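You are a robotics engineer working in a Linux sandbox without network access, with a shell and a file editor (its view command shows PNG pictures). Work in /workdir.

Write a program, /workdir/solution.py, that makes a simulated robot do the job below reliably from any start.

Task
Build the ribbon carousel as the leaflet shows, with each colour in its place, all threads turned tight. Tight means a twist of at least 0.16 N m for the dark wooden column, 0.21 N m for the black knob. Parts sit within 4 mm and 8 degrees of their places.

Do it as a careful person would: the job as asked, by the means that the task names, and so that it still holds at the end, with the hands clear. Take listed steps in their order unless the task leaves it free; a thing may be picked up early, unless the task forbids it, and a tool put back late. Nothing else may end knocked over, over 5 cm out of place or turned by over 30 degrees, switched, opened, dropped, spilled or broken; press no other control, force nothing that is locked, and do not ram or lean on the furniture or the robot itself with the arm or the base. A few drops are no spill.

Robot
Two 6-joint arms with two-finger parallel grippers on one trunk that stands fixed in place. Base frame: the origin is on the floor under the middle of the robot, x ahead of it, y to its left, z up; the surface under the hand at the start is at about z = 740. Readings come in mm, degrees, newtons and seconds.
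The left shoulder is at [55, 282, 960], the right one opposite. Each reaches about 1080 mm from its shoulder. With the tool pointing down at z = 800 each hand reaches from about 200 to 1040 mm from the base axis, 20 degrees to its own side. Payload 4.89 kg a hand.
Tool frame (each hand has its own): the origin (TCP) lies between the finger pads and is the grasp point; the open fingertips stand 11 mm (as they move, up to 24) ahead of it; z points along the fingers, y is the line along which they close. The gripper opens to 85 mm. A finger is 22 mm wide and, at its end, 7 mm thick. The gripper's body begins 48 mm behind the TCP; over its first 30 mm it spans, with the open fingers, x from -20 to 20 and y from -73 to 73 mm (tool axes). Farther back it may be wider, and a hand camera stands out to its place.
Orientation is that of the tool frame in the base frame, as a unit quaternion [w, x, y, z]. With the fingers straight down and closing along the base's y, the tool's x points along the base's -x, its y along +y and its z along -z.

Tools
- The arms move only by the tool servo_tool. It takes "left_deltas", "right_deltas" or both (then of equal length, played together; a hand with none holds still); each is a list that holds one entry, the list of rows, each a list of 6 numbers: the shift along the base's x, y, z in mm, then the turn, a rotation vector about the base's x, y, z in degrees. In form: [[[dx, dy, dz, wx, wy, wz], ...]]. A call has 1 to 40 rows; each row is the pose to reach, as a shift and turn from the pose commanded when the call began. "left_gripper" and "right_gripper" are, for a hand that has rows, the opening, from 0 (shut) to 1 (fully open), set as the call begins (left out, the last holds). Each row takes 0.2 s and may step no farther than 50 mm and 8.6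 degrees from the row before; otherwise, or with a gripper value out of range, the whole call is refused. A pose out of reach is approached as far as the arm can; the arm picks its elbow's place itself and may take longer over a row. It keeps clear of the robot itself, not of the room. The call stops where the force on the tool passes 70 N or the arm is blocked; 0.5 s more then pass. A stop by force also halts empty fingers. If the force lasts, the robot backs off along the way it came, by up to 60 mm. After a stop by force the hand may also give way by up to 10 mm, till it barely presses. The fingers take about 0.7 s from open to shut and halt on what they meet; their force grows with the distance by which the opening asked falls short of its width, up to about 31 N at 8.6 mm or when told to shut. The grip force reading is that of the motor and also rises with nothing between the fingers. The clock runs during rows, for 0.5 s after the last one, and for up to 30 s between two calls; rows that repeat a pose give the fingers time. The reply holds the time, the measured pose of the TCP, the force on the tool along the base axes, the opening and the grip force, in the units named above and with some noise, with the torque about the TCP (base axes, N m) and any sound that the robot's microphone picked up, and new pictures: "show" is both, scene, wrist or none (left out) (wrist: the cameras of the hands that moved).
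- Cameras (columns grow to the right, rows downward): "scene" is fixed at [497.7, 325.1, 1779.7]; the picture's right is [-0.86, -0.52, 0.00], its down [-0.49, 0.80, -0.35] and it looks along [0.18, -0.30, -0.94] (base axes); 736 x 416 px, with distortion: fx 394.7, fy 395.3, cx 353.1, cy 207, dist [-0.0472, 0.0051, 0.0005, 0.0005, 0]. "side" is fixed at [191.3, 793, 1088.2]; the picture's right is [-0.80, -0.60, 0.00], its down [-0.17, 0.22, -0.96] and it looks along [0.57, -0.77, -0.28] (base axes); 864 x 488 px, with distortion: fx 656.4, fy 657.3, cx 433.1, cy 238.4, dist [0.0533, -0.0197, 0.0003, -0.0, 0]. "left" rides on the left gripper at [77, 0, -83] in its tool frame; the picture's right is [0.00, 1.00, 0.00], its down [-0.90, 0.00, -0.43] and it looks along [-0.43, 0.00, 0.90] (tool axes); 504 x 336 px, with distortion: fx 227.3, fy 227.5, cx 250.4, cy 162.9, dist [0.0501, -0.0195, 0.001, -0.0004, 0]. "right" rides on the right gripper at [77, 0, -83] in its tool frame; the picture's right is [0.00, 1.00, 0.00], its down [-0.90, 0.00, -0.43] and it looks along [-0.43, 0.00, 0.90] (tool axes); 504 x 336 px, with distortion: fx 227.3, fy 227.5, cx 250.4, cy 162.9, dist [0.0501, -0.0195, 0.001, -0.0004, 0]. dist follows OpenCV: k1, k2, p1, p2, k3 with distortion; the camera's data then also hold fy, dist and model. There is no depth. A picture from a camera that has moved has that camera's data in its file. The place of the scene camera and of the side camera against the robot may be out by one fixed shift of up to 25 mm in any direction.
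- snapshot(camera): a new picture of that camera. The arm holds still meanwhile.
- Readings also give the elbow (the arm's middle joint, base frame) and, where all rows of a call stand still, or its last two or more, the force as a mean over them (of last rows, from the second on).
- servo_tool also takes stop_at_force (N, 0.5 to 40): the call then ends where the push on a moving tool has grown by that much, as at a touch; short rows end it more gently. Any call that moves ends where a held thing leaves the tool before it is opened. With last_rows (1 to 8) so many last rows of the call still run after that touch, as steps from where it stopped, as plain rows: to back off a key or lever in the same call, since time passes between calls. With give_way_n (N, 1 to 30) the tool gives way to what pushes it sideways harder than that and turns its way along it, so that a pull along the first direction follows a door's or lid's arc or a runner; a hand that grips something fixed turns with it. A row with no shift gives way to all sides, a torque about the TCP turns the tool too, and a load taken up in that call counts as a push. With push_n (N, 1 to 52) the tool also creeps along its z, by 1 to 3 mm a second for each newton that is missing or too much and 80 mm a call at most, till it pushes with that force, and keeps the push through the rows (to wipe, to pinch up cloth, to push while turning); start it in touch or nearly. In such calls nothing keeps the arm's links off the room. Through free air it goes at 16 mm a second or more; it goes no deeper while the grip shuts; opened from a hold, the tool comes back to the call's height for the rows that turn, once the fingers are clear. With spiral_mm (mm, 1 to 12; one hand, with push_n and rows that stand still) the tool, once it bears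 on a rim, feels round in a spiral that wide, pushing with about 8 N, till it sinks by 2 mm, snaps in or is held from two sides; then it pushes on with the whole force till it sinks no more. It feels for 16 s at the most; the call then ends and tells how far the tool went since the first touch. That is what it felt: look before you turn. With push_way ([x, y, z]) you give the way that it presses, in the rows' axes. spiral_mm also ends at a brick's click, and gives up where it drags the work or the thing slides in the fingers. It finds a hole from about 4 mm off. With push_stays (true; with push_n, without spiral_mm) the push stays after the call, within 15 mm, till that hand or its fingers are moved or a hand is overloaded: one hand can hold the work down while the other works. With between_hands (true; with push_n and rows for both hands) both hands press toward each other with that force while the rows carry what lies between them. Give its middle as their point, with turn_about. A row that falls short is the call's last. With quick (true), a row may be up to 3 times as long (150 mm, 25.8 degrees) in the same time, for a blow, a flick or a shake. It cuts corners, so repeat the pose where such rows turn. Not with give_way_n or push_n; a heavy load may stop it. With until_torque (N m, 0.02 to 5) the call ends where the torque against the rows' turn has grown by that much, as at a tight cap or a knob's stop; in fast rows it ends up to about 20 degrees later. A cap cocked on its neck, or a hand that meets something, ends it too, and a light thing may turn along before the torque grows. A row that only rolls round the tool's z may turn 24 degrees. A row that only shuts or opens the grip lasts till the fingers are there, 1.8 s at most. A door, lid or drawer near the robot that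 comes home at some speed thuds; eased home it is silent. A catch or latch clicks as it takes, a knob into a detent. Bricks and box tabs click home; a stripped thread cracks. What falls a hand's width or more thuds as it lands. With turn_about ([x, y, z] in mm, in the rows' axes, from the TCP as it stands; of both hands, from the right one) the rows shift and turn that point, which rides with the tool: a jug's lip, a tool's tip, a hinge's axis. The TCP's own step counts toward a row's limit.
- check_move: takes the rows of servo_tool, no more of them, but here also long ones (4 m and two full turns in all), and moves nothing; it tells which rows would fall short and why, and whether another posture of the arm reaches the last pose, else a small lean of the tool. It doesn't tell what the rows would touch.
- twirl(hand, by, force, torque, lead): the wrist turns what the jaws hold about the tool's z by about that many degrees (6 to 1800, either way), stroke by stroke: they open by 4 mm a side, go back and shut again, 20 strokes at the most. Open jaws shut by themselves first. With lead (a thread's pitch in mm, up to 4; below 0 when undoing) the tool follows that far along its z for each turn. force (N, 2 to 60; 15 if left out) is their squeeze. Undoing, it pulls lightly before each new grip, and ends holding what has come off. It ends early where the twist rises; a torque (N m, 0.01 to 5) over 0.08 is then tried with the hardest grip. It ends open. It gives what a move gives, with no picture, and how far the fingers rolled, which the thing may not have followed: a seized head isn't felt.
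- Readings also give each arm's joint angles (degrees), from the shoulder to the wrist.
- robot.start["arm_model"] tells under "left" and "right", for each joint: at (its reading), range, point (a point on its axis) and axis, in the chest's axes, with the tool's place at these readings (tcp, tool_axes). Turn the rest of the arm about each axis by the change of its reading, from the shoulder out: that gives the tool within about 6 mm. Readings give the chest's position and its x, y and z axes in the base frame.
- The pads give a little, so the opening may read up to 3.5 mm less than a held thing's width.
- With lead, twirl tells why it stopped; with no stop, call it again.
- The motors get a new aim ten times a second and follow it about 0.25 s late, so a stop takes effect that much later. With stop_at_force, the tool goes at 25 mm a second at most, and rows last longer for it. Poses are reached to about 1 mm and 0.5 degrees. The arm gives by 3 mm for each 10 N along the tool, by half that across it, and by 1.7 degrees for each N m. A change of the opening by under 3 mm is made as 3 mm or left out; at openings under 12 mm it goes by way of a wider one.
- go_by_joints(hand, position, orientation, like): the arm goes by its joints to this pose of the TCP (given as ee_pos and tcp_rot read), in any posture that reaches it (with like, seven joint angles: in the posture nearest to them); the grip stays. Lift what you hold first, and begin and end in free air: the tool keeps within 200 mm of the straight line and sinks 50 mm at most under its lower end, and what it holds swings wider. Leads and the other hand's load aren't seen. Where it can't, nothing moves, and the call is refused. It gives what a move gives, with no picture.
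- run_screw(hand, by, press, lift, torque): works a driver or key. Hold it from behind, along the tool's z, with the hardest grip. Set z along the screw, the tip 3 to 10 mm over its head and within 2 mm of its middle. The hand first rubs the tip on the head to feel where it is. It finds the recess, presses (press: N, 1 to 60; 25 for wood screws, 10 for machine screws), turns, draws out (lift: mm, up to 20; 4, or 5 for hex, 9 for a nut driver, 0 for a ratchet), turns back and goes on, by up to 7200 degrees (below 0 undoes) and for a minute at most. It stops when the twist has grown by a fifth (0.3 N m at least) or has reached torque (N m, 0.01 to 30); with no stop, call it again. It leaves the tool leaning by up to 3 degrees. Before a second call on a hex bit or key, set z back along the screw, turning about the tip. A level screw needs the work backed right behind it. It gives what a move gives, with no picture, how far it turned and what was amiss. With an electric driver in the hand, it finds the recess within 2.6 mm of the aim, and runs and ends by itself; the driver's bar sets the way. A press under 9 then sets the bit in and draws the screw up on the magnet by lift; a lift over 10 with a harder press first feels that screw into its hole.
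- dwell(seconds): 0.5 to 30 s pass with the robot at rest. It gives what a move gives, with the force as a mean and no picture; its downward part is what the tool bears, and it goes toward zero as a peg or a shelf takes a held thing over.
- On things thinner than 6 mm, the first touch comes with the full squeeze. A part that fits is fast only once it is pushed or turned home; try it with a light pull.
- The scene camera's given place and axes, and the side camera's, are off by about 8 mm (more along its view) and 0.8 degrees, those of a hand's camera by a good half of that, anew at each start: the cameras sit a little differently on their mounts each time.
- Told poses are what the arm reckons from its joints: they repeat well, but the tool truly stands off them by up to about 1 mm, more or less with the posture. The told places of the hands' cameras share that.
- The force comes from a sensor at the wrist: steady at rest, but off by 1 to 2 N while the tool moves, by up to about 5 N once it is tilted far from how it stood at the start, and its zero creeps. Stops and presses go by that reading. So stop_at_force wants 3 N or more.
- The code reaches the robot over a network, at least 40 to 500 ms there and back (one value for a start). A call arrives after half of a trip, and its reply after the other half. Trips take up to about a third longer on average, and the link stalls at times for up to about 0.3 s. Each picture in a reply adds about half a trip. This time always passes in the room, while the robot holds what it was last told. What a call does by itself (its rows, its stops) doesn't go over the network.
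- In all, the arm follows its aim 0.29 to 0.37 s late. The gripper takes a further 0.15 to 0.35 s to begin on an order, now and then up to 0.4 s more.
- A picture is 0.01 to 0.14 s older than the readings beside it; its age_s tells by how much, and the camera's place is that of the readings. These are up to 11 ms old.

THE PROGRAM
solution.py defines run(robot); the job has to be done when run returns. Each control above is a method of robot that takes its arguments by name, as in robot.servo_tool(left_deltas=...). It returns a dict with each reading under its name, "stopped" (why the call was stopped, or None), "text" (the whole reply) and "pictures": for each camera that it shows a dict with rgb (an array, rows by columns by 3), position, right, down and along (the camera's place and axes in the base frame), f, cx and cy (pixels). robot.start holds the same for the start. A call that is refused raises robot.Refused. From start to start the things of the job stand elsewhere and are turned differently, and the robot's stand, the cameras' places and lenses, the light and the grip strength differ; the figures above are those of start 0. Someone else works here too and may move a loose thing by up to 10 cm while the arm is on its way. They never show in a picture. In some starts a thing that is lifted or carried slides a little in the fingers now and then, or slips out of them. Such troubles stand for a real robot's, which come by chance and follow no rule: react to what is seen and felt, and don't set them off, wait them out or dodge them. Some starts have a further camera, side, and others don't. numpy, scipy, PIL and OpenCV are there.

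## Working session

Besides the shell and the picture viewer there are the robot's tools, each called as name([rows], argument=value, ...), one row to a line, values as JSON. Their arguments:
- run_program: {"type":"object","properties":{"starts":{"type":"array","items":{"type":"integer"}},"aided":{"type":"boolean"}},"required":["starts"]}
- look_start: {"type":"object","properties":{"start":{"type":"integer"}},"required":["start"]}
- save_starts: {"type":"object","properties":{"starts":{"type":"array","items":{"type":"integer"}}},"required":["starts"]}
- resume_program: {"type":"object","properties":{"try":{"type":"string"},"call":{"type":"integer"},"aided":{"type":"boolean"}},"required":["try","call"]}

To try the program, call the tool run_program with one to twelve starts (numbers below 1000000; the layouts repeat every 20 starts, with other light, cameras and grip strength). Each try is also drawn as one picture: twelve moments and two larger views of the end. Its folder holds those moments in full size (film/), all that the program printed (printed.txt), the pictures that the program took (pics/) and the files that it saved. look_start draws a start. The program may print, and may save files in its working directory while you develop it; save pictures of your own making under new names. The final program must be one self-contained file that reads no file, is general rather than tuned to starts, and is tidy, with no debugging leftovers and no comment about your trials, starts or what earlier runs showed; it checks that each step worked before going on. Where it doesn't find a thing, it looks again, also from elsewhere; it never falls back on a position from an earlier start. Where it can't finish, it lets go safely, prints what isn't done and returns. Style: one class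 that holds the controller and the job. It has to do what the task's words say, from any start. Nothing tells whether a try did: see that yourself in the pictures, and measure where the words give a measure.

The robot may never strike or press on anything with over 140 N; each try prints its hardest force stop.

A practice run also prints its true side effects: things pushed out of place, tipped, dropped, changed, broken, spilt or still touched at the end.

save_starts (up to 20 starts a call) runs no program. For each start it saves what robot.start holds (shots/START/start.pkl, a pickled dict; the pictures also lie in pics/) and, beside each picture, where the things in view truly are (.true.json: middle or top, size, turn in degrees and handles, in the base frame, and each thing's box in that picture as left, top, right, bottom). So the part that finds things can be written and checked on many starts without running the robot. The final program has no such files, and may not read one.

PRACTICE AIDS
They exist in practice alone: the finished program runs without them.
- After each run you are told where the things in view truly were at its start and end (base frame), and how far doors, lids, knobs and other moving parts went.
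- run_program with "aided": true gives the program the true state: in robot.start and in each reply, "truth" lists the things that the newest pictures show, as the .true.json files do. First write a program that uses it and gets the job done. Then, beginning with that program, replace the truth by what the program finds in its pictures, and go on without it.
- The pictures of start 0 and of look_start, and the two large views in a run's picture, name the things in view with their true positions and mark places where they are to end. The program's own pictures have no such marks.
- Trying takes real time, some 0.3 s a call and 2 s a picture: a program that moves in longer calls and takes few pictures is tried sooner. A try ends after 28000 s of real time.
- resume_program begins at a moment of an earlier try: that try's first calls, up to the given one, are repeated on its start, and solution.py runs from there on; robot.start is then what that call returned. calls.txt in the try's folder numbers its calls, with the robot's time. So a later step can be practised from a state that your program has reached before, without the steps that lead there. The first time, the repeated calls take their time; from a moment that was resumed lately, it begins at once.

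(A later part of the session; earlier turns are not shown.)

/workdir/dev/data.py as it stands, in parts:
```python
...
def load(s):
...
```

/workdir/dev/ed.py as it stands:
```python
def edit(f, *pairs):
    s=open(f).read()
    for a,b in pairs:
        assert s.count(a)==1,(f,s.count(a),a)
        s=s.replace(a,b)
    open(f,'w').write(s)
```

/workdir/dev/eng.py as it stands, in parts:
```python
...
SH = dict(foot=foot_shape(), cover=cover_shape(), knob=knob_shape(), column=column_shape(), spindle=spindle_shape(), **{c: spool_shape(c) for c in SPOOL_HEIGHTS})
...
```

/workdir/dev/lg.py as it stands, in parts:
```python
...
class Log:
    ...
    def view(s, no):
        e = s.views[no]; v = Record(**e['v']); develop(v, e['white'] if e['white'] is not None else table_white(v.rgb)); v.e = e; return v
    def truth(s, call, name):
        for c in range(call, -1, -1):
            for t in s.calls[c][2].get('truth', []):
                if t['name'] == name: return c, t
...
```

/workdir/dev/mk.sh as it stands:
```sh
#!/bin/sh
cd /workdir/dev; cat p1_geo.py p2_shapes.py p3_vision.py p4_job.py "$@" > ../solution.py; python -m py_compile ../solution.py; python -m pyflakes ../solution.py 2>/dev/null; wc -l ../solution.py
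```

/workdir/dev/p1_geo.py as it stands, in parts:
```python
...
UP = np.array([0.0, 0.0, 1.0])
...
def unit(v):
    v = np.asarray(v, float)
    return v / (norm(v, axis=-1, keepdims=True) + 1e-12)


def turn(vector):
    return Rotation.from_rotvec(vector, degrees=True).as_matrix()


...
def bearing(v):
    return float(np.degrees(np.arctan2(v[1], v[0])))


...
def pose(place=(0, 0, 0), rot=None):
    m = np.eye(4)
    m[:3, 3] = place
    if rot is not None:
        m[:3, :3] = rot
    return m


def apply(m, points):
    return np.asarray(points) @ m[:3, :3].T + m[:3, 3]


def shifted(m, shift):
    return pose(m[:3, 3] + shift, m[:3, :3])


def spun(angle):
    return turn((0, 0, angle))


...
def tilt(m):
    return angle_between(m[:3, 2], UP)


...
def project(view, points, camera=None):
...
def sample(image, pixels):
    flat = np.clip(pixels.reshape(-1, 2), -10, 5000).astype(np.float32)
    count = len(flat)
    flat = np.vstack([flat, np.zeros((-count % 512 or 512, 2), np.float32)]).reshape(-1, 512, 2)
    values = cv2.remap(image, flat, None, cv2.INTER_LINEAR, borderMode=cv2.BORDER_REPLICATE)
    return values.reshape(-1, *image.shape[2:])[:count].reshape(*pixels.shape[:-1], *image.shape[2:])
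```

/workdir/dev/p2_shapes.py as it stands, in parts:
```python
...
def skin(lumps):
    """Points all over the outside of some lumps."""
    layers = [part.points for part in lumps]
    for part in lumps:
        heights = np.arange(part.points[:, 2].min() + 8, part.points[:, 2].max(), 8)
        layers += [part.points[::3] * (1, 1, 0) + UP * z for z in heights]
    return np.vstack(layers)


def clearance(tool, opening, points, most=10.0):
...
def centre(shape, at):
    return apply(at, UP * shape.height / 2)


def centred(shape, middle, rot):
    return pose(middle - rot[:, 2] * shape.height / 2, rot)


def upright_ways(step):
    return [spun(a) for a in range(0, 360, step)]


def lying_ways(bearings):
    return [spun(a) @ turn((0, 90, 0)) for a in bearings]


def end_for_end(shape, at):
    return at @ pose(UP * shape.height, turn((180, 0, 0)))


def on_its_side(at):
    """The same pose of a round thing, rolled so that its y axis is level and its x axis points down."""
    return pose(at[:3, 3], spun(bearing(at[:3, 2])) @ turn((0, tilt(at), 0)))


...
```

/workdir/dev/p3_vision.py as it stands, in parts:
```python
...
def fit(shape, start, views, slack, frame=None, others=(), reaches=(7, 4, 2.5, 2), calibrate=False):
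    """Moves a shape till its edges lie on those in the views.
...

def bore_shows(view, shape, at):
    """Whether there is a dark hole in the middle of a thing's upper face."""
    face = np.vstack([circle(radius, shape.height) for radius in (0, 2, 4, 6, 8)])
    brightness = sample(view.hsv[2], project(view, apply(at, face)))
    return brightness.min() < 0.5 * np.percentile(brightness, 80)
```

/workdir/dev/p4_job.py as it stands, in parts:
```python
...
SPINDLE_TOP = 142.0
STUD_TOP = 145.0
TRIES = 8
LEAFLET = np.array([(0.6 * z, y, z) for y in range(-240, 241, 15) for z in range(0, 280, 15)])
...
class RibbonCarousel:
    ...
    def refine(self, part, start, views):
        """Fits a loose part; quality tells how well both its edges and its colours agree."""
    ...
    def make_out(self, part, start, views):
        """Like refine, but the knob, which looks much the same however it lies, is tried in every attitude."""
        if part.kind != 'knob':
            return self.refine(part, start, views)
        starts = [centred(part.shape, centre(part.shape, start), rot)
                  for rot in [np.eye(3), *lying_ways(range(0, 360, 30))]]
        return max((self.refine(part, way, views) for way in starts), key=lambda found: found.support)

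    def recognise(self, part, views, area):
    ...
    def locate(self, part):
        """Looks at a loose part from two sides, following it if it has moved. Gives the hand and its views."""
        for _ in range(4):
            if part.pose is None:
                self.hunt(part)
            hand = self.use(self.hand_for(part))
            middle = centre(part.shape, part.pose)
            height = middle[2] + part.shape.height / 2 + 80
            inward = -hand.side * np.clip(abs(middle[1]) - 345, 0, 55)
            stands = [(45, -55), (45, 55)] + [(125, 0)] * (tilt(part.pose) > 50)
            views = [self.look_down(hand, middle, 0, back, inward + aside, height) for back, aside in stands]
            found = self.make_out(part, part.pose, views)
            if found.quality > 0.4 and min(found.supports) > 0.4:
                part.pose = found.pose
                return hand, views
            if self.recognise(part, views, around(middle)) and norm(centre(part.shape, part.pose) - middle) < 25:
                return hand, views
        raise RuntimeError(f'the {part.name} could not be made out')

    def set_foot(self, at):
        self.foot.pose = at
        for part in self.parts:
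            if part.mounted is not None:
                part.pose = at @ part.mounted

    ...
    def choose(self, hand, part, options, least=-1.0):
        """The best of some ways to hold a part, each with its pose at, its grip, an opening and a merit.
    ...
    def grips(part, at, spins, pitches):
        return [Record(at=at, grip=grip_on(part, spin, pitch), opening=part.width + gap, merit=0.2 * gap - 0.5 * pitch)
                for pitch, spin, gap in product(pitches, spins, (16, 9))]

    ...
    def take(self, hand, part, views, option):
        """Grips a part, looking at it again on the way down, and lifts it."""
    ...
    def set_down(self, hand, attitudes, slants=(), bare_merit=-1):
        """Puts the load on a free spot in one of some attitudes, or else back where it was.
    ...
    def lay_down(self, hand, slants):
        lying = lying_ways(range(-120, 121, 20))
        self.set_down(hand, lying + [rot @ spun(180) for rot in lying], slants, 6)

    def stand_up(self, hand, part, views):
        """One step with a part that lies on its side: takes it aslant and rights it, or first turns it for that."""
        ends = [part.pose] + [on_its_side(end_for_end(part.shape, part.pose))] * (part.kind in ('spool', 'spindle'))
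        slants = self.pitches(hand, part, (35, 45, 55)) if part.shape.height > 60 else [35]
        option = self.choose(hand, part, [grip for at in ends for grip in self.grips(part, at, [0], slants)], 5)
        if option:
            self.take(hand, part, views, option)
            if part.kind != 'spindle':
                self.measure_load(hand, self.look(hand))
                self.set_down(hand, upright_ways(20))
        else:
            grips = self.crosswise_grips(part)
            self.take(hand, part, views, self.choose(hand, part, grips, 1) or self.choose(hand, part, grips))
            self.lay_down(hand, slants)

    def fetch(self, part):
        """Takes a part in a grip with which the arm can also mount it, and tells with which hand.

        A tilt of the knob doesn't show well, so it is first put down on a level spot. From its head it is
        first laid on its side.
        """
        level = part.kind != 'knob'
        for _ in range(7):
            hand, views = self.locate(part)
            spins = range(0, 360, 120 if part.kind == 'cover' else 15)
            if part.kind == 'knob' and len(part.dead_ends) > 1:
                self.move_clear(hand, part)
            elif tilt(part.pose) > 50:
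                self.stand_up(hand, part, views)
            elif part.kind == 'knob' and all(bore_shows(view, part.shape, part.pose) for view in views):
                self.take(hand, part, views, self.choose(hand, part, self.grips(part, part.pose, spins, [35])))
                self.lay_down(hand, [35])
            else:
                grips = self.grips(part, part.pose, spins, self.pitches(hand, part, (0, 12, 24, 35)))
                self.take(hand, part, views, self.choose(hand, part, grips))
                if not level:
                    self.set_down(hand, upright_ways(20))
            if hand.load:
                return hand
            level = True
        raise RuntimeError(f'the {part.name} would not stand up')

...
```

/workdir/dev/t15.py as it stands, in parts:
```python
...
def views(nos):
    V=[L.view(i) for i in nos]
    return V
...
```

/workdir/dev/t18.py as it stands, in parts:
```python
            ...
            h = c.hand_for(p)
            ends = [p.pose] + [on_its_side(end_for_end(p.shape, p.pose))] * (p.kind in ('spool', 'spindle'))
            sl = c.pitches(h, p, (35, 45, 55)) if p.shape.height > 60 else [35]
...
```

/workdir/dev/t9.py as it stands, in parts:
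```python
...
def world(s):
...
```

View /workdir/view/a.png

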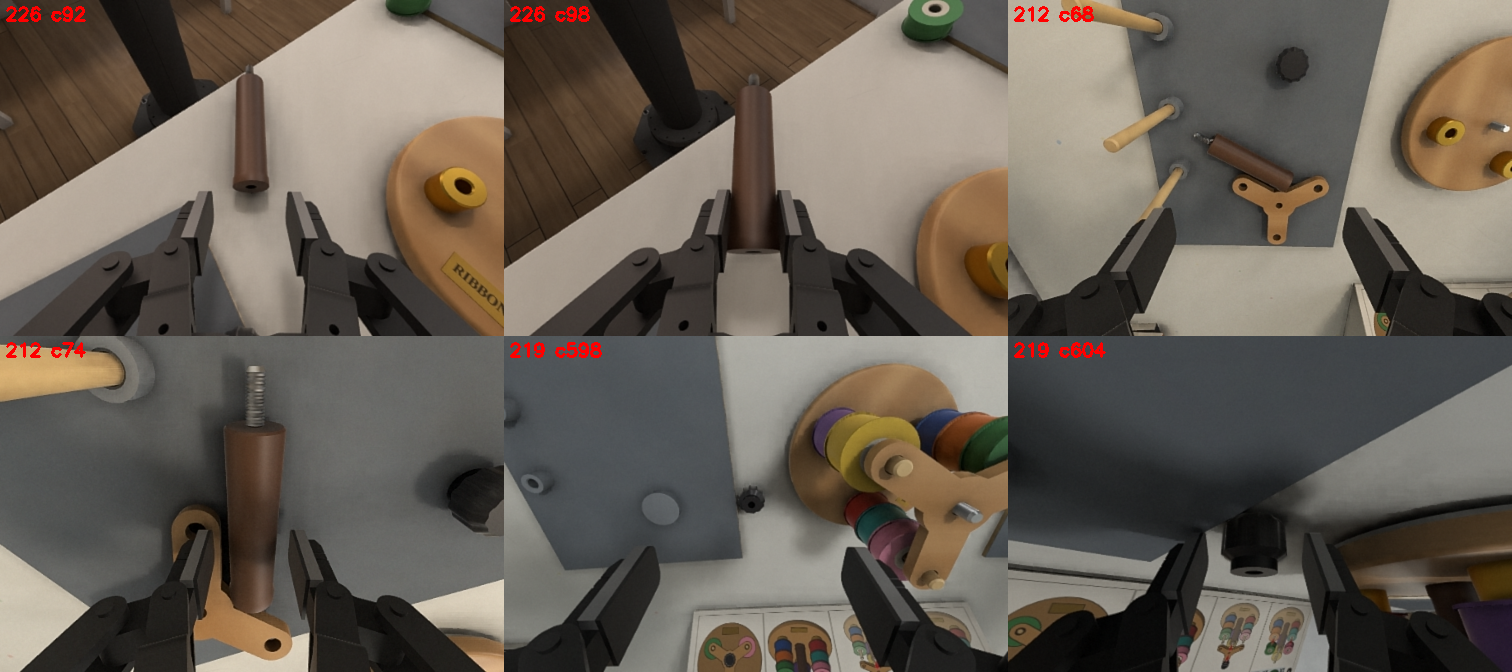

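```bash
cd /workdir/dev && cat > t19.py <<'E'
from lg import *
import glob
sh=SH['column']; rows=[]
for d in sorted(glob.glob('/workdir/runs/019_start*')+glob.glob('/workdir/runs/020_start*')):
    L=Log(d.split('/')[-1]); seen=[]
    for n,vs,st,p,sup,c in L.fits:
        if n=='refine' and len(vs) in(2,3) and 'column' in L.views[vs[0]]['stage'] and tilt(p)>50 and sup>0.4 and L.views[vs[0]]['v']['fr']=='locate' and not any(norm(centre(sh,p)-q)<25 for q in seen):
            seen.append(centre(sh,p)); V=[L.view(i) for i in vs]; out=[]
            for at in (p, p@pose(105*UP,turn((180,0,0)))):
                at=centred(sh,centre(sh,at),lying_ways([bearing(at[:3,2])])[0])
                f=fit(sh,at,V,(6,6,5,8,8,8),pose(centre(sh,at))); out.append(f)
            tc=np.array(L.truth(L.views[vs[-1]]['call'],'dark wooden column')[1]['centre'])
            e=[norm((centre(sh,f.pose)-tc)[:2]) for f in out]; k=int(e[1]<e[0])
            rows.append((d[-3:],len(vs),k,out[k].support,out[1-k].support,tilt(out[k].pose),tilt(out[1-k].pose),min(e)))
a=np.array([r[2:] for r in rows]); print(len(a),'flipped',a[:,0].sum(),'margin sorted',np.sort(a[:,1]-a[:,2])[:10])
print('true tilt',np.sort(a[:,3]).round(0)); print('false tilt',np.sort(a[:,4]).round(0)); print('err',np.sort(a[:,5])[-4:])
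E
python t19.py
```

```text
30 flipped 12.0 margin sorted [-0.1  -0.08  0.02  0.03  0.03  0.03  0.04  0.04  0.05  0.05]
true tilt [78. 82. 82. 83. 83. 86. 87. 87. 88. 88. 89. 89. 89. 89. 89. 89. 89. 90. 90. 90. 90. 90. 90. 90. 90. 90. 90. 90. 91. 92.]
false tilt [84. 86. 86. 86. 86. 87. 87. 87. 87. 87. 87. 87. 87. 87. 87. 88. 88. 88. 88. 88. 88. 88. 88. 88. 89. 89. 92. 92. 92. 94.]
err [10.68 11.08 13.61 26.05]
```

```bash
cd /workdir/dev && cat > t19.py <<'E'
from lg import *
import glob
sh=SH['column']; rows=[]; ims=[]
def stud_contrast(view, at):
    side = unit(np.cross(at[:3, 2], view.camera[:3, 3] - at[:3, 3]))
    axis = apply(at, np.outer(np.arange(112, 123, 2), UP))
    tones = sample(view.tones, project(view, axis[:, None] + np.outer((-8, 8, -2, 0, 2), side)))
    return np.median(norm(tones[:, 2:, None] - tones[:, None, :2], axis=3).min(2).max(1))
for d in sorted(glob.glob('/workdir/runs/019_start*')+glob.glob('/workdir/runs/020_start*')):
    L=Log(d.split('/')[-1]); seen=[]
    for n,vs,st,p,sup,c in L.fits:
        if n=='refine' and len(vs) in(2,3) and 'column' in L.views[vs[0]]['stage'] and tilt(p)>50 and sup>0.55 and L.views[vs[0]]['v']['fr']=='locate' and not any(norm(centre(sh,p)-q)<25 for q in seen):
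            seen.append(centre(sh,p)); V=[L.view(i) for i in vs]; out=[]
            for at in (p, p@pose(105*UP,turn((180,0,0)))):
                out.append(fit(sh,on_its_side(at),V,(6,6,5,8,8,8),pose(centre(sh,at))))
            tc=np.array(L.truth(L.views[vs[-1]]['call'],'dark wooden column')[1]['centre'])
            e=[norm((centre(sh,f.pose)-tc)[:2]) for f in out]; k=int(e[1]<e[0])
            cs=[np.mean([stud_contrast(v,f.pose) for v in V]) for f in out]
            rows.append((k,out[k].support-out[1-k].support,cs[k],cs[1-k],min(e)))
a=np.array(rows); print(len(a),a[:,0].sum()); o=np.argsort(a[:,2]-a[:,3]); print(a[o][:8]); print('err',np.sort(a[:,4])[-5:], 'median',np.median(a[:,2]),np.median(a[:,3]))
E
python t19.py
```

```text
30 13.0
[[ 1.    0.12  0.12  0.15  1.22]
 [ 0.    0.01  0.05  0.05  9.24]
 [ 0.    0.17  0.03  0.02  0.48]
 [ 1.   -0.06  0.1   0.09 13.18]
 [ 1.    0.1   0.05  0.02 10.38]
 [ 0.    0.17  0.07  0.01  0.87]
 [ 1.    0.03  0.09  0.02  1.84]
 [ 1.    0.12  0.08  0.02 11.38]]
err [ 9.24 10.38 11.38 13.18 26.01] median 0.13630229234695435 0.02463874127715826
```

```bash
cd /workdir/dev && python - <<'E'
from ed import edit
edit('p3_vision.py',
("""def bore_shows(""", """def stud_contrast(view, at):
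    \"\"\"How much the place where a lying column's stud should be differs from what lies on both sides of it.\"\"\"
    side = unit(np.cross(at[:3, 2], view.camera[:3, 3] - at[:3, 3]))
    axis = apply(at, np.outer(np.arange(112, 123, 2), UP))
    tones = sample(view.tones, project(view, axis[:, None] + np.outer((-8, 8, -2, 0, 2), side)))
    return np.median(norm(tones[:, 2:, None] - tones[:, None, :2], axis=3).min(2).max(1))


def bore_shows("""))
edit('p2_shapes.py',
("""    layers = [part.points for part in lumps]
    for part in lumps:
        heights = np.arange(part.points[:, 2].min() + 8, part.points[:, 2].max(), 8)
        layers += [part.points[::3] * (1, 1, 0) + UP * z for z in heights]
""", """    layers = [part.points for part in lumps]
    for part in lumps:
        low, high = part.points.min(0), part.points.max(0)
        layers += [part.points[::3] * (1, 1, 0) + UP * z for z in np.arange(low[2] + 8, high[2], 8)]
        top = np.array(list(product(np.arange(low[0], high[0], 6), np.arange(low[1], high[1], 6), [high[2]])))
        layers.append(top[(top @ part.planes[:, :3].T + part.planes[:, 3] < 0.1).all(1)])
"""))
edit('p4_job.py',
("""        \"\"\"Like refine, but the knob, which looks much the same however it lies, is tried in every attitude.\"\"\"
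        if part.kind != 'knob':
            return self.refine(part, start, views)
        starts = [centred(part.shape, centre(part.shape, start), rot)
                  for rot in [np.eye(3), *lying_ways(range(0, 360, 30))]]
        return max((self.refine(part, way, views) for way in starts), key=lambda found: found.support)
""", """        \"\"\"Like refine, but also tries the other attitudes in which a part would look much the same.\"\"\"
        if part.kind == 'knob':
            starts = [centred(part.shape, centre(part.shape, start), rot)
                      for rot in [np.eye(3), *lying_ways(range(0, 360, 30))]]
            return max((self.refine(part, way, views) for way in starts), key=lambda found: found.support)
        if part.kind == 'column' and tilt(start) > 50:
            starts = start, on_its_side(end_for_end(start, COLUMN_BODY))
            return max((self.refine(part, way, views) for way in starts),
                       key=lambda found: found.support + 2 * np.mean([stud_contrast(v, found.pose) for v in views]))
        return self.refine(part, start, views)
"""),
("""        ends = [part.pose] + [on_its_side(end_for_end(part.shape, part.pose))] * (part.kind in ('spool', 'spindle'))
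""", """        ends = [part.pose]
        if part.kind in ('spool', 'spindle'):
            ends.append(on_its_side(end_for_end(part.pose, part.shape.height)))
"""),
("STUD_TOP = 145.0\n", "COLUMN_BODY = 105.0\nSTUD_TOP = 145.0\n"),
("""                self.take(hand, part, views, self.choose(hand, part, self.grips(part, part.pose, spins, [35])))
""", """                grips = [grip for a in spins for grip in self.grips(part, part.pose @ pose(rot=spun(a)), [0], [35])]
                self.take(hand, part, views, self.choose(hand, part, grips))
"""),
("""        for _ in range(4):
            option = self.choose(hand, part, options, 6) or self.choose(hand, part, options[:1])
""", """        for spots_left in (2, 1, 0):
            option = spots_left and self.choose(hand, part, options, 6) or self.choose(hand, part, options[:1])
"""),
)
edit('p2_shapes.py',("""def end_for_end(shape, at):
    return at @ pose(UP * shape.height, turn((180, 0, 0)))""","""def end_for_end(at, length):
    return at @ pose(UP * length, turn((180, 0, 0)))"""))
edit('t18.py',("end_for_end(p.shape, p.pose)","end_for_end(p.pose, p.shape.height)"))
E
./mk.sh p9_dev.py; python t9.py | awk 'NF>2'; cat > t20.py <<'E'
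from t9 import *
from t9 import world
B = pickle.load(open('bare.pkl', 'rb'))
class Stop(Exception): pass
def plan_down(c, h, p, grip, f):
    h.load, h.held = p, inv(grip); got = []
    def travel(hand, goal, opening=None): got.append(goal); raise Stop
    c.travel = travel
    try: f()
    except Stop: t = shifted(got[0], -14 * UP); h.load = None; return t @ inv(grip)
    except RuntimeError: h.load = None
for s in range(20):
    c = world(s); c.bare_spots = B[s]; p = c.parts[-1]; h = c.right
    for q in c.parts[:-1]: q.mounted = pose(q.place); q.offered = True
    c.set_foot(c.foot.pose)
    o = c.choose(h, p, c.grips(p, p.pose, range(0, 360, 15), [0])); a = plan_down(c, h, p, o.grip, lambda: c.set_down(h, upright_ways(20)))
    o = c.choose(h, p, [g for a_ in range(0, 360, 15) for g in c.grips(p, p.pose @ pose(rot=spun(a_)), [0], [35])]); p.pose = o.at
    b = plan_down(c, h, p, o.grip, lambda: c.lay_down(h, [35]))
    print(s, a[:3, 3].round(), round(tilt(b)), end=' | ')
E
python t20.py
```

```text
1430 ../solution.py
0 2.5s back sp p12 r10/10 y-1; cover p0 r9/4 y-1
6 2.5s blue sp p12 r10/10 y-16; orange  p12 r10/10 y-16; green s p12 r10/10 y-1
8 2.0s dark wo p12 r10/10 y-3; back sp p24 r10/10 y-3; left sp p12 r10/10 y-3
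16 2.3s left sp p12 r10/10 y10; purple  p12 r10/10 y-50
0 [ 652. -213.  746.] 90 | 1 [ 653. -299.  746.] 90 | 2 [ 608. -274.  746.] 90 | 3 [ 595. -275.  746.] 90 | 4 [ 649. -262.  746.] 90 | 5 [ 590. -221.  746.] 90 | 6 [ 696. -356.  746.] 90 | 7 [ 591. -324.  746.] 90 | 8 [ 701. -210.  746.] 90 | 9 [ 548. -224.  746.] 90 | 10 [ 595. -325.  746.] 90 | 11 [ 645. -225.  746.] 90 | 12 [ 584. -220.  746.] 90 | 13 [ 650. -197.  746.] 90 | 14 [ 601. -201.  746.] 90 | 15 [ 545. -225.  746.] 90 | 16 [ 717. -309.  746.] 90 | 17 [ 601. -263.  746.] 90 | 18 [ 603. -221.  746.] 90 | 19 [ 561. -242.  746.] 90 | 
```

```bash
cd /workdir; ls; ls dev; wc -l dev/p*.py solution.py; cat dev/mk.sh
```

```text
__pycache__
dev
pics
runs
shots
solution.py
start0
view
a1.py
bare.pkl
base.py
data.py
dims.py
ds.py
e1.py
e2.py
e3.py
e4.py
e5.py
e6.py
e7.py
e8.py
ed.py
eng.py
geo.py
geo_old.py
k1.py
k2.py
k3.py
k4.py
k5.py
k6.py
k7.py
knob.pkl
knobposes.pkl
last_dev_build.py
leafcheck.py
lg.py
listtruth.py
mk.sh
o0.txt
o13.txt
o2.txt
o5.txt
old_p4_v1.py
p1_geo.py
p2_shapes.py
p3_vision.py
p4_job.bak019
p4_job.py
p9_dev.py
p9_drop.py
pr.py
rep.py
s1.py
s2.py
s3.py
s4.py
s5.py
s6.py
s7.py
s8.py
s9.py
sheet.py
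slips.py
sol_015.py
t1.py
t10.py
t11.py
t12.py
t13.py
t14.py
t15.py
t16.py
t17.py
t18.py
t19.py
t2.py
t20.py
t3.py
t4.py
t5.py
t6.py
t7.py
t8.py
t9.py
tq.py
w1.py
z.py
   143 dev/p1_geo.py
   190 dev/p2_shapes.py
   242 dev/p3_vision.py
   782 dev/p4_job.py
    73 dev/p9_dev.py
    19 dev/p9_drop.py
     5 dev/pr.py
  1430 solution.py
  2884 total
#!/bin/sh
cd /workdir/dev; cat p1_geo.py p2_shapes.py p3_vision.py p4_job.py "$@" > ../solution.py; python -m py_compile ../solution.py; python -m pyflakes ../solution.py 2>/dev/null; wc -l ../solution.py
```

```bash
cd /workdir; cat dev/p4_job.py | sed -n 1,420p
```

```text
# The job.

SAFE_HEIGHT = 902.0
WORK_AREA = ((370, 1020), (-600, 680))
THREAD_LEAD = 1.25
STROKE_YAW = 130.0
SPINDLE_TOP = 142.0
COLUMN_BODY = 105.0
STUD_TOP = 145.0
TRIES = 8
LEAFLET = np.array([(0.6 * z, y, z) for y in range(-240, 241, 15) for z in range(0, 280, 15)])

# The leaflet's order. Sockets are named by their bearing from the one opposite the name plate.
BACK, LEFT, RIGHT = 0, 120, -120
STACKING = (('blue', RIGHT), ('red', LEFT), ('purple', BACK), ('orange', RIGHT), ('teal', LEFT),
            ('yellow', BACK), ('green', RIGHT), ('pink', LEFT))


def thing(name, kind, shape, at=None, **more):
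    return Record(name=name, kind=kind, shape=shape, skin=skin(shape.lumps), pose=at, mounted=None, **more)


def build_plan():
    """The parts in their order. Heights are those of a part's underside over the foot's.

    place: where it ends; entry: where it first meets its peg or hole; rest: how far it goes by being lowered;
    pinch, width: where the pads take it; pegs: what it goes onto; tight: the least twist of its thread.
    """
    def part(name, kind, shape, place, entry, pinch, width, pegs=(), rest=None, tight=None):
        return thing(name, kind, shape, place=np.array(place, float), entry=entry, rest=rest or place[2], pegs=pegs,
                     pinch=np.array(pinch, float), width=width, tight=tight, dead_ends=[], offered=False,
                     done=False)

    column = part('dark wooden column', 'column', column_shape(), 20 * UP, 36, 87 * UP, 25.5, rest=25, tight=0.16)
    spindles = {socket: part(f'{name} spindle', 'spindle', spindle_shape(), SOCKET_RADIUS * heading(socket) + 20 * UP,
                             36, 104 * UP, 10) for name, socket in (('back', BACK), ('left', LEFT), ('right', RIGHT))}
    plan = [column, *spindles.values()]
    levels = dict.fromkeys(spindles, 36)
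    for colour, socket in STACKING:
        height = SPOOL_HEIGHTS[colour]
        plan.append(part(f'{colour} spool', 'spool', spool_shape(colour),
                         SOCKET_RADIUS * heading(socket) + levels[socket] * UP, SPINDLE_TOP,
                         max(height - 6, 16.5) * UP, 48, [spindles[socket]]))
        levels[socket] += height
    plan.append(part('cover', 'cover', cover_shape(), 125 * UP, STUD_TOP, (30, 0, 6), 26, plan[:4]))
    plan.append(part('black knob', 'knob', knob_shape(), 134 * UP, STUD_TOP, 18 * UP, 31.5, [column], 141, 0.21))
    return plan


class RibbonCarousel:
    """Builds the carousel. A step that fails raises RuntimeError, and its part is then begun anew."""

    def __init__(self, robot):
        self.robot = robot
        self.left, self.right = self.hands = [Record(name=name, side=side, load=None, held=None, white=None)
                                              for name, side in (('left', 1), ('right', -1))]
        self.read(robot.start)
        for hand in self.hands:
            picture = robot.start['pictures'][hand.name]
            hand.aim = hand.tool
            hand.seat = pose((picture['position'] - hand.tool[:3, 3]) @ self.camera_axes(picture))
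            hand.shoulder = np.add(robot.start['chest position'], robot.start['arm_model'][hand.name]['point'][0])
        self.foot = thing('foot', 'foot', foot_shape())
        self.parts = build_plan()
        self.fixtures, self.spots, self.bare_spots = [], [], []

    # Moving

    def read(self, reply):
        for hand in self.hands:
            w, x, y, z = reply[f'{hand.name}_tcp_rot']
            hand.tool = pose(reply[f'{hand.name}_ee_pos'], Rotation.from_quat([x, y, z, w]).as_matrix())
            hand.opening = reply[f'{hand.name}_opening']
            hand.twist = reply[f'{hand.name}_wrist_torque'][2]

    def drive(self, hand, rows, opening=None, **options):
        """Plays rows and keeps track of the commanded pose, from which the next rows will count."""
        options[f'{hand.name}_deltas'] = [np.round(rows, 3).tolist()]
        if opening is not None:
            options[f'{hand.name}_gripper'] = float(np.clip(opening / 85, 0, 1))
        reply = self.robot.servo_tool(**options)
        self.read(reply)
        aim = pose(hand.aim[:3, 3] + rows[-1][:3], turn(rows[-1][3:]) @ hand.aim[:3, :3])
        lag, askew = (hand.tool - aim)[:3, 3], turn_vector(hand.tool[:3, :3] @ aim[:3, :3].T)
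        hand.astray = bool(reply['stopped']) or norm(lag) > 1.3 or norm(askew) > 0.7
        hand.aim = hand.tool if hand.astray else pose(aim[:3, 3] + lag / 4, turn(askew / 4) @ aim[:3, :3])
        if hand.load and hand.opening < min(hand.load.width, 25) - 5:
            part, hand.load = hand.load, None
            part.pose = shifted(part.pose, (hand.tool @ hand.held - part.pose)[:3, 3] * (1, 1, 0))
            raise RuntimeError(f'the {part.name} left the fingers')
        return reply

    def stay(self, hand, opening=None, **options):
        return self.drive(hand, np.zeros((1, 6)), opening, **options)

    def go(self, hand, goal, opening=None, pace=45):
        """Moves straight through free air."""
        (yaw, lean), (goal_yaw, goal_lean) = yaw_and_lean(hand.aim[:3, :3]), yaw_and_lean(goal[:3, :3])
        shift = (goal - hand.aim)[:3, 3]
        sweep = abs(goal_yaw - yaw) + norm(goal_lean - lean)
        if sweep > 165:
            middle = tool_axes((yaw + goal_yaw) / 2, (lean + goal_lean) / 2)
            self.go(hand, pose(hand.aim[:3, 3] + shift / 2, middle), opening, pace)
            return self.go(hand, goal, None, pace)
        count = int(max(norm(shift) / pace, sweep / 8)) + 1
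        rows = [np.r_[shift * t, turn_vector(tool_axes(yaw + (goal_yaw - yaw) * t, lean + (goal_lean - lean) * t)
                                             @ hand.aim[:3, :3].T)] for t in np.arange(1, count + 1) / count]
        self.drive(hand, rows, opening)
        if norm((goal - hand.tool)[:3, 3]) > 15:
            raise RuntimeError(f'the {hand.name} hand did not get where it should')

    def reach(self, hand, goal):
        self.go(hand, goal)
        if hand.astray:
            self.go(hand, goal)

    def feel(self, hand, stages, force=3.5):
        """Goes through stages of (TCP place, mm a row) till the hand meets something; tells whether it did."""
        path = [hand.aim[:3, 3]]
        for place, pace in stages:
            path += list(np.linspace(path[-1], place, int(norm(place - path[-1]) / pace) + 2)[1:])
        rows = np.hstack([path[1:] - path[0], np.zeros((len(path) - 1, 3))])
        return bool(self.drive(hand, rows, stop_at_force=force)['stopped'])

    def roll(self, hand, angle, sink=0.0, rate=23, **options):
        count = int(abs(angle) / rate) + 1
        return self.drive(hand, np.outer(np.arange(1, count + 1) / count, (0, 0, -sink, 0, 0, angle)), **options)

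    def raised(self, tool, part=None, held=None):
        """The pose, raised if need be till the hand and the part in it pass above everything."""
        points = [piece.points for piece in gripper(20)] + ([apply(held, part.skin)] if part else [])
        return shifted(tool, UP * max(0, SAFE_HEIGHT - apply(tool, np.vstack(points))[:, 2].min()))

    def travel(self, hand, goal, opening=None):
        """Goes up, across above everything, and gently down; tells whether it met something there."""
        start, end = (self.raised(m, hand.load, hand.held) for m in (hand.aim, goal))
        if start[2, 3] > hand.aim[2, 3] + 3:
            self.go(hand, start)
        self.go(hand, end, opening)
        return end[2, 3] > goal[2, 3] + 0.1 and self.feel(hand, [(goal[:3, 3], 20)], 5)

    def back_out(self, hand, opening):
        """Opens and draws back along the fingers."""
        hand.load = None
        self.stay(hand, opening)
        self.go(hand, shifted(hand.aim, -40 * hand.aim[:3, 2]), pace=20)

    def park(self, hand):
        """Puts down what the hand still holds and takes it out of the way."""
        if hand.load:
            attitude = (hand.tool @ hand.held)[:3, :3]
            if hand.held[2, 2] < -0.7:
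                attitude = swing(attitude[:, 2], UP) @ attitude
            self.set_down(hand, [rot @ attitude for rot in upright_ways(20)])
        goal = pose((560, 400 * hand.side, 1040), DOWN)
        if norm((goal - hand.tool)[:3, 3]) > 20:
            self.travel(hand, goal, 85)

    def other(self, hand):
        return self.left if hand is self.right else self.right

    def use(self, hand):
        self.park(self.other(hand))
        return hand

    # Looking

    @staticmethod
    def camera_axes(picture):
        return Rotation.from_matrix(np.array([picture[key] for key in ('right', 'down', 'along')]).T).as_matrix()

    def look(self, hand):
        picture = self.stay(hand, show='wrist')['pictures'][hand.name]
        view = Record(rgb=picture['rgb'], focal=np.array([picture['f'], picture['fy']]), dist=picture['dist'],
                      centre=np.array([picture['cx'], picture['cy']]), tool=hand.tool, opening=hand.opening,
                      camera=pose(hand.tool[:3, 3], self.camera_axes(picture)) @ hand.seat)
        develop(view, table_white(view.rgb) if hand.white is None else hand.white)
        return view

    def look_from(self, hand, tool, point):
        """Looks at a point from about this pose, but at a safe height and within reach."""
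        for _ in range(2):
            tool = brought_in_reach(hand, self.raised(tool, hand.load, hand.held), point)
        self.travel(hand, tool, None if hand.load else 85)
        return self.look(hand)

    def look_down(self, hand, point, yaw, back=0, aside=0, height=0):
        """Looks with the camera above a point, or so far behind and beside it."""
        place = point + (CAMERA_OFFSET - back) * heading(yaw) + aside * heading(yaw + 90)
        return self.look_from(hand, pose((*place[:2], height), tool_axes(yaw)), point)

    def overview(self, hand, x, y):
        return self.look_from(hand, pose((x, y, 1065), tool_axes(0, (0, 15, 0))), (x - 100, y, TABLE))

    def survey(self, hand, y):
        return [self.overview(hand, x, y) for x in (520, 680, 830)]

    def standing(self, but=None):
        """All that is known to stand on the table."""
        away = (self.left.load, self.right.load, but)
        return [t for t in (self.foot, *self.parts, *self.fixtures)
                if t.pose is not None and not any(t is other for other in away)]

    def screens(self, part, at):
        """What may hide a part from the camera."""
        near = [t for t in self.standing(part) if norm((t.pose - at)[:2, 3]) < 200 and t is not self.foot]
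        loads = [(hand.load.shape.lumps, hand.tool @ hand.held) for hand in self.hands
                 if hand.load and hand.load is not part]
        return [(t.shape.lumps, t.pose) for t in near] + loads

    def refine(self, part, start, views):
        """Fits a loose part; quality tells how well both its edges and its colours agree."""
        shape, lying = part.shape, tilt(start) > 50
        lean = 2 if part.kind == 'knob' or part.kind in ('spindle', 'column') and not lying else 8
        spin = 8 if lying or part.kind == 'cover' else 0
        others = self.screens(part, start)
        found = fit(shape, start, views, (6, 6, 5, lean, lean, spin), pose(centre(shape, start)), others)
        if lying:
            found.pose = on_its_side(found.pose)
        elif tilt(found.pose) < (2.5 if part.kind == 'cover' else 4.5):
            level = swing(found.pose[:3, 2], UP) @ found.pose[:3, :3]
            start = centred(shape, centre(shape, found.pose), level)
            found = fit(shape, start, views, (3, 3, 3, 0, 0, spin), None, others, (2.5, 2))
        colours = probe_scores(shape.lying if lying else shape.probes, found.pose[None, :3, 3],
                               found.pose[None, :3, :3], views, bool(shape.lying))[0]
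        found.quality = colours * found.support
        return found

    def make_out(self, part, start, views):
        """Like refine, but also tries the other attitudes in which a part would look much the same."""
        if part.kind == 'knob':
            starts = [centred(part.shape, centre(part.shape, start), rot)
                      for rot in [np.eye(3), *lying_ways(range(0, 360, 30))]]
            return max((self.refine(part, way, views) for way in starts), key=lambda found: found.support)
        if part.kind == 'column' and tilt(start) > 50:
            starts = start, on_its_side(end_for_end(start, COLUMN_BODY))
            return max((self.refine(part, way, views) for way in starts),
                       key=lambda found: found.support + 2 * np.mean([stud_contrast(v, found.pose) for v in views]))
        return self.refine(part, start, views)

    def recognise(self, part, views, area):
        """Searches the views for a loose part, standing or lying, and notes its pose, or None."""
        shape = part.shape
        taken = [centre(t.shape, t.pose) for t in self.standing(part) if t.kind == part.kind]
        rests = [(5, False), (3, True), (24, False), (26, True)]
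        if part.kind == 'cover':
            taken.append(self.foot.pose[:3, 3] + 10 * UP)
            rests = [(16, False), (5, False)]
        best, part.pose = 0.25, None
        for level, lying in rests:
            for score, start in search(shape, views, area, TABLE + level, lying):
                if score > best and all(norm(centre(shape, start) - other) > max(20, shape.radius) for other in taken):
                    found = self.make_out(part, start, views)
                    if found.quality > best:
                        best, part.pose = found.quality, found.pose
            if best > 0.65:
                break
        return part.pose is not None

    def hunt(self, part):
        first = self.hand_for(part)
        for hand, y in product((first, self.other(first)), (330, 40)):
            if self.recognise(part, self.survey(self.use(hand), y * hand.side), WORK_AREA):
                return
        raise RuntimeError(f'the {part.name} is nowhere to be seen')

    def locate(self, part):
        """Looks at a loose part from two sides, following it if it has moved. Gives the hand and its views."""
        for _ in range(4):
            if part.pose is None:
                self.hunt(part)
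            hand = self.use(self.hand_for(part))
            middle = centre(part.shape, part.pose)
            height = middle[2] + part.shape.height / 2 + 80
            inward = -hand.side * np.clip(abs(middle[1]) - 345, 0, 55)
            stands = [(45, -55), (45, 55)] + [(125, 0)] * (tilt(part.pose) > 50)
            views = [self.look_down(hand, middle, 0, back, inward + aside, height) for back, aside in stands]
            found = self.make_out(part, part.pose, views)
            if found.quality > 0.4 and min(found.supports) > 0.4:
                part.pose = found.pose
                return hand, views
            if self.recognise(part, views, around(middle)) and norm(centre(part.shape, part.pose) - middle) < 25:
                return hand, views
        raise RuntimeError(f'the {part.name} could not be made out')

    def set_foot(self, at):
        self.foot.pose = at
        for part in self.parts:
            if part.mounted is not None:
                part.pose = at @ part.mounted

    def fit_foot(self, views, start):
        self.set_foot(start)
        return fit(self.foot.shape, start, views, (6, 6, 0, 0, 0, 3), None, self.screens(self.foot, start))

    def track_foot(self, views):
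        """Measures the foot anew; tells whether it was found."""
        old = self.foot.pose
        found = self.fit_foot(views, old)
        if found.support < 0.6:
            for _, start in search(self.foot.shape, views, around(old[:3, 3]), TABLE, most=2):
                turned_by = wrap(bearing(start[:3, 0]) - bearing(old[:3, 0]), 120)
                for spin in (0, turned_by):
                    other = self.fit_foot(views, pose(start[:3, 3], spun(spin) @ old[:3, :3]))
                    found = max(found, other, key=lambda f: f.support)
        self.set_foot(found.pose if found.support > 0.5 else old)
        return found.support > 0.5

    def look_at_foot(self, hand, yaw):
        for height, back in ((1000, 50), (1000, 50), (1100, 60), (1060, 0)):
            aim = self.foot.pose[:3, 3]
            view = self.look_down(hand, aim, yaw, back, 0, height)
            if self.track_foot([view]) and norm(self.foot.pose[:3, 3] - aim) < 25:
                return view
        raise RuntimeError('the foot could not be made out')

    def calibrate(self, hand):
        """Finds how the camera sits on the hand by looking at the foot while the wrist rolls."""
        middle = self.foot.pose[:3, 3]
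        views = []
        for yaw, height in ((0, 260), (-120, 260), (-120, 120), (0, 120), (120, 120), (120, 260)):
            self.go(hand, brought_in_reach(hand, pose(middle + height * UP, tool_axes(yaw)), middle), 85)
            views.append(self.look(hand))
        found = fit(self.foot.shape, self.foot.pose, views, (10, 10, 0, 0, 0, 5),
                    reaches=(30, 30, 20, 14, 8, 4, 2.5, 2), calibrate=True)
        if min(found.supports) < 0.6:
            return None
        hand.seat = hand.seat @ found.seat
        choices = np.array([spun(a) @ found.pose[:3, :3] for a in (0, 120, 240)])
        plate = probe_scores(self.foot.shape.probes, np.tile(found.pose[:3, 3], (3, 1)), choices, views, False)
        self.foot.pose = pose(found.pose[:3, 3], choices[plate.argmax()])
        return found.seat

    def get_bearings(self):
        """Finds the foot, calibrates each hand's camera on it, and finds that hand's parts."""
        for hand in self.hands:
            self.use(hand)
            views = self.survey(hand, 300 * hand.side)
            hand.white = np.mean([table_white(view.rgb) for view in views], 0)
            for y in (0, 100, -100):
                overview = [self.overview(hand, 680, y)]
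                feet = search(self.foot.shape, overview, WORK_AREA, TABLE, most=1)
                if feet:
                    self.foot.pose = self.fit_foot(overview, feet[0][1]).pose
                    correction = self.calibrate(hand)
                    if correction is not None:
                        break
            else:
                raise RuntimeError('the foot could not be found')
            for view in views:
                view.camera = view.camera @ correction
                develop(view, hand.white)
            for part in self.parts:
                if self.hand_for(part) is hand and self.recognise(part, views, WORK_AREA):
                    self.note_spot(part)
            xs = self.foot.pose[0, 3] + np.arange(-250, 101, 25)
            places = np.array(list(product(xs, np.arange(10, 421, 25) * hand.side, [TABLE])))
            self.bare_spots += list(bare_places(views, places))

    def note_spot(self, part):
        """Remembers where a part stood as a spot to set things on, and its holder as an obstacle."""
        if tilt(part.pose) < 1 and part.kind != 'knob':
            self.spots.append(part.pose[:3, 3])
            if part.kind in ('spindle', 'cover'):
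                profile = [(12, 0), (12, 16)] if part.kind == 'spindle' else [(19, -10), (19, 0)]
                self.fixtures.append(thing('holder', 'holder', Record(lumps=[turned(profile, None)]), part.pose))

    def hand_for(self, part):
        holders = [hand for hand in self.hands if hand.load is part]
        if holders:
            return holders[0]
        usual = self.left if part.kind == 'spool' else self.right
        if part.pose is None:
            return usual
        place = part.pose[:3, 3]
        far = not part.offered and norm((place - usual.shoulder)[:2]) > 880
        if abs(place[1]) > 200 or far:
            return self.left if place[1] > 0 else self.right
        return usual

    # Taking and carrying

    def obstacles(self, but):
        """Points on all other things. The leaflet leans somewhere beyond the foot and what has rolled there."""
        own = apply(but.pose, but.skin) - self.foot.pose[:3, 3]
        beyond = own[np.abs(own[:, 1]) < 150, 0].max(initial=150) + 20
        leaflet = self.foot.pose[:3, 3] + LEAFLET + (beyond, 0, 0)
        return np.vstack([leaflet, *(apply(t.pose, t.skin) for t in self.standing(but))])

    def choose(self, hand, part, options, least=-1.0):
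        """The best of some ways to hold a part, each with its pose at, its grip, an opening and a merit.

        The best has most room and least turn, and hasn't failed before. Those that the arm can't take, lift
        from or draw back from are left out.
        """
        points = self.obstacles(part)
        best, best_merit = None, -np.inf
        for option in options:
            tool = option.at @ option.grip
            yaw, lean = yaw_and_lean(tool[:3, :3])
            wrist = tool[:3, 3] - WRIST_LENGTH * tool[:3, 2]
            failures = sum(norm((tool - m)[:3, 3]) < 15 and norm((tool - m)[:3, :3]) < 0.5 for m in part.dead_ends)
            merit = option.merit - 0.02 * abs(yaw) - 8 * failures
            if (merit + 10 <= best_merit or abs(yaw) > 125 or norm(lean) > 62 or swings_out(hand, tool)
                    or wrist[2] < 970 and norm((wrist - self.foot.pose[:3, 3])[:2]) < 230
                    or apply(tool, gripper(20)[-1].points)[:, 2].min() < TABLE + 12
                    or not in_reach(hand, tool) or not in_reach(hand, self.raised(tool @ pose(-40 * UP)))
                    or not in_reach(hand, self.raised(tool, part, inv(option.grip)))):
                continue
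            room = clearance(tool, option.opening, points)
            if room > least and room + merit > best_merit:
                best, best_merit = option, room + merit
        return best

    @staticmethod
    def grips(part, at, spins, pitches):
        return [Record(at=at, grip=grip_on(part, spin, pitch), opening=part.width + gap, merit=0.2 * gap - 0.5 * pitch)
                for pitch, spin, gap in product(pitches, spins, (16, 9))]
```

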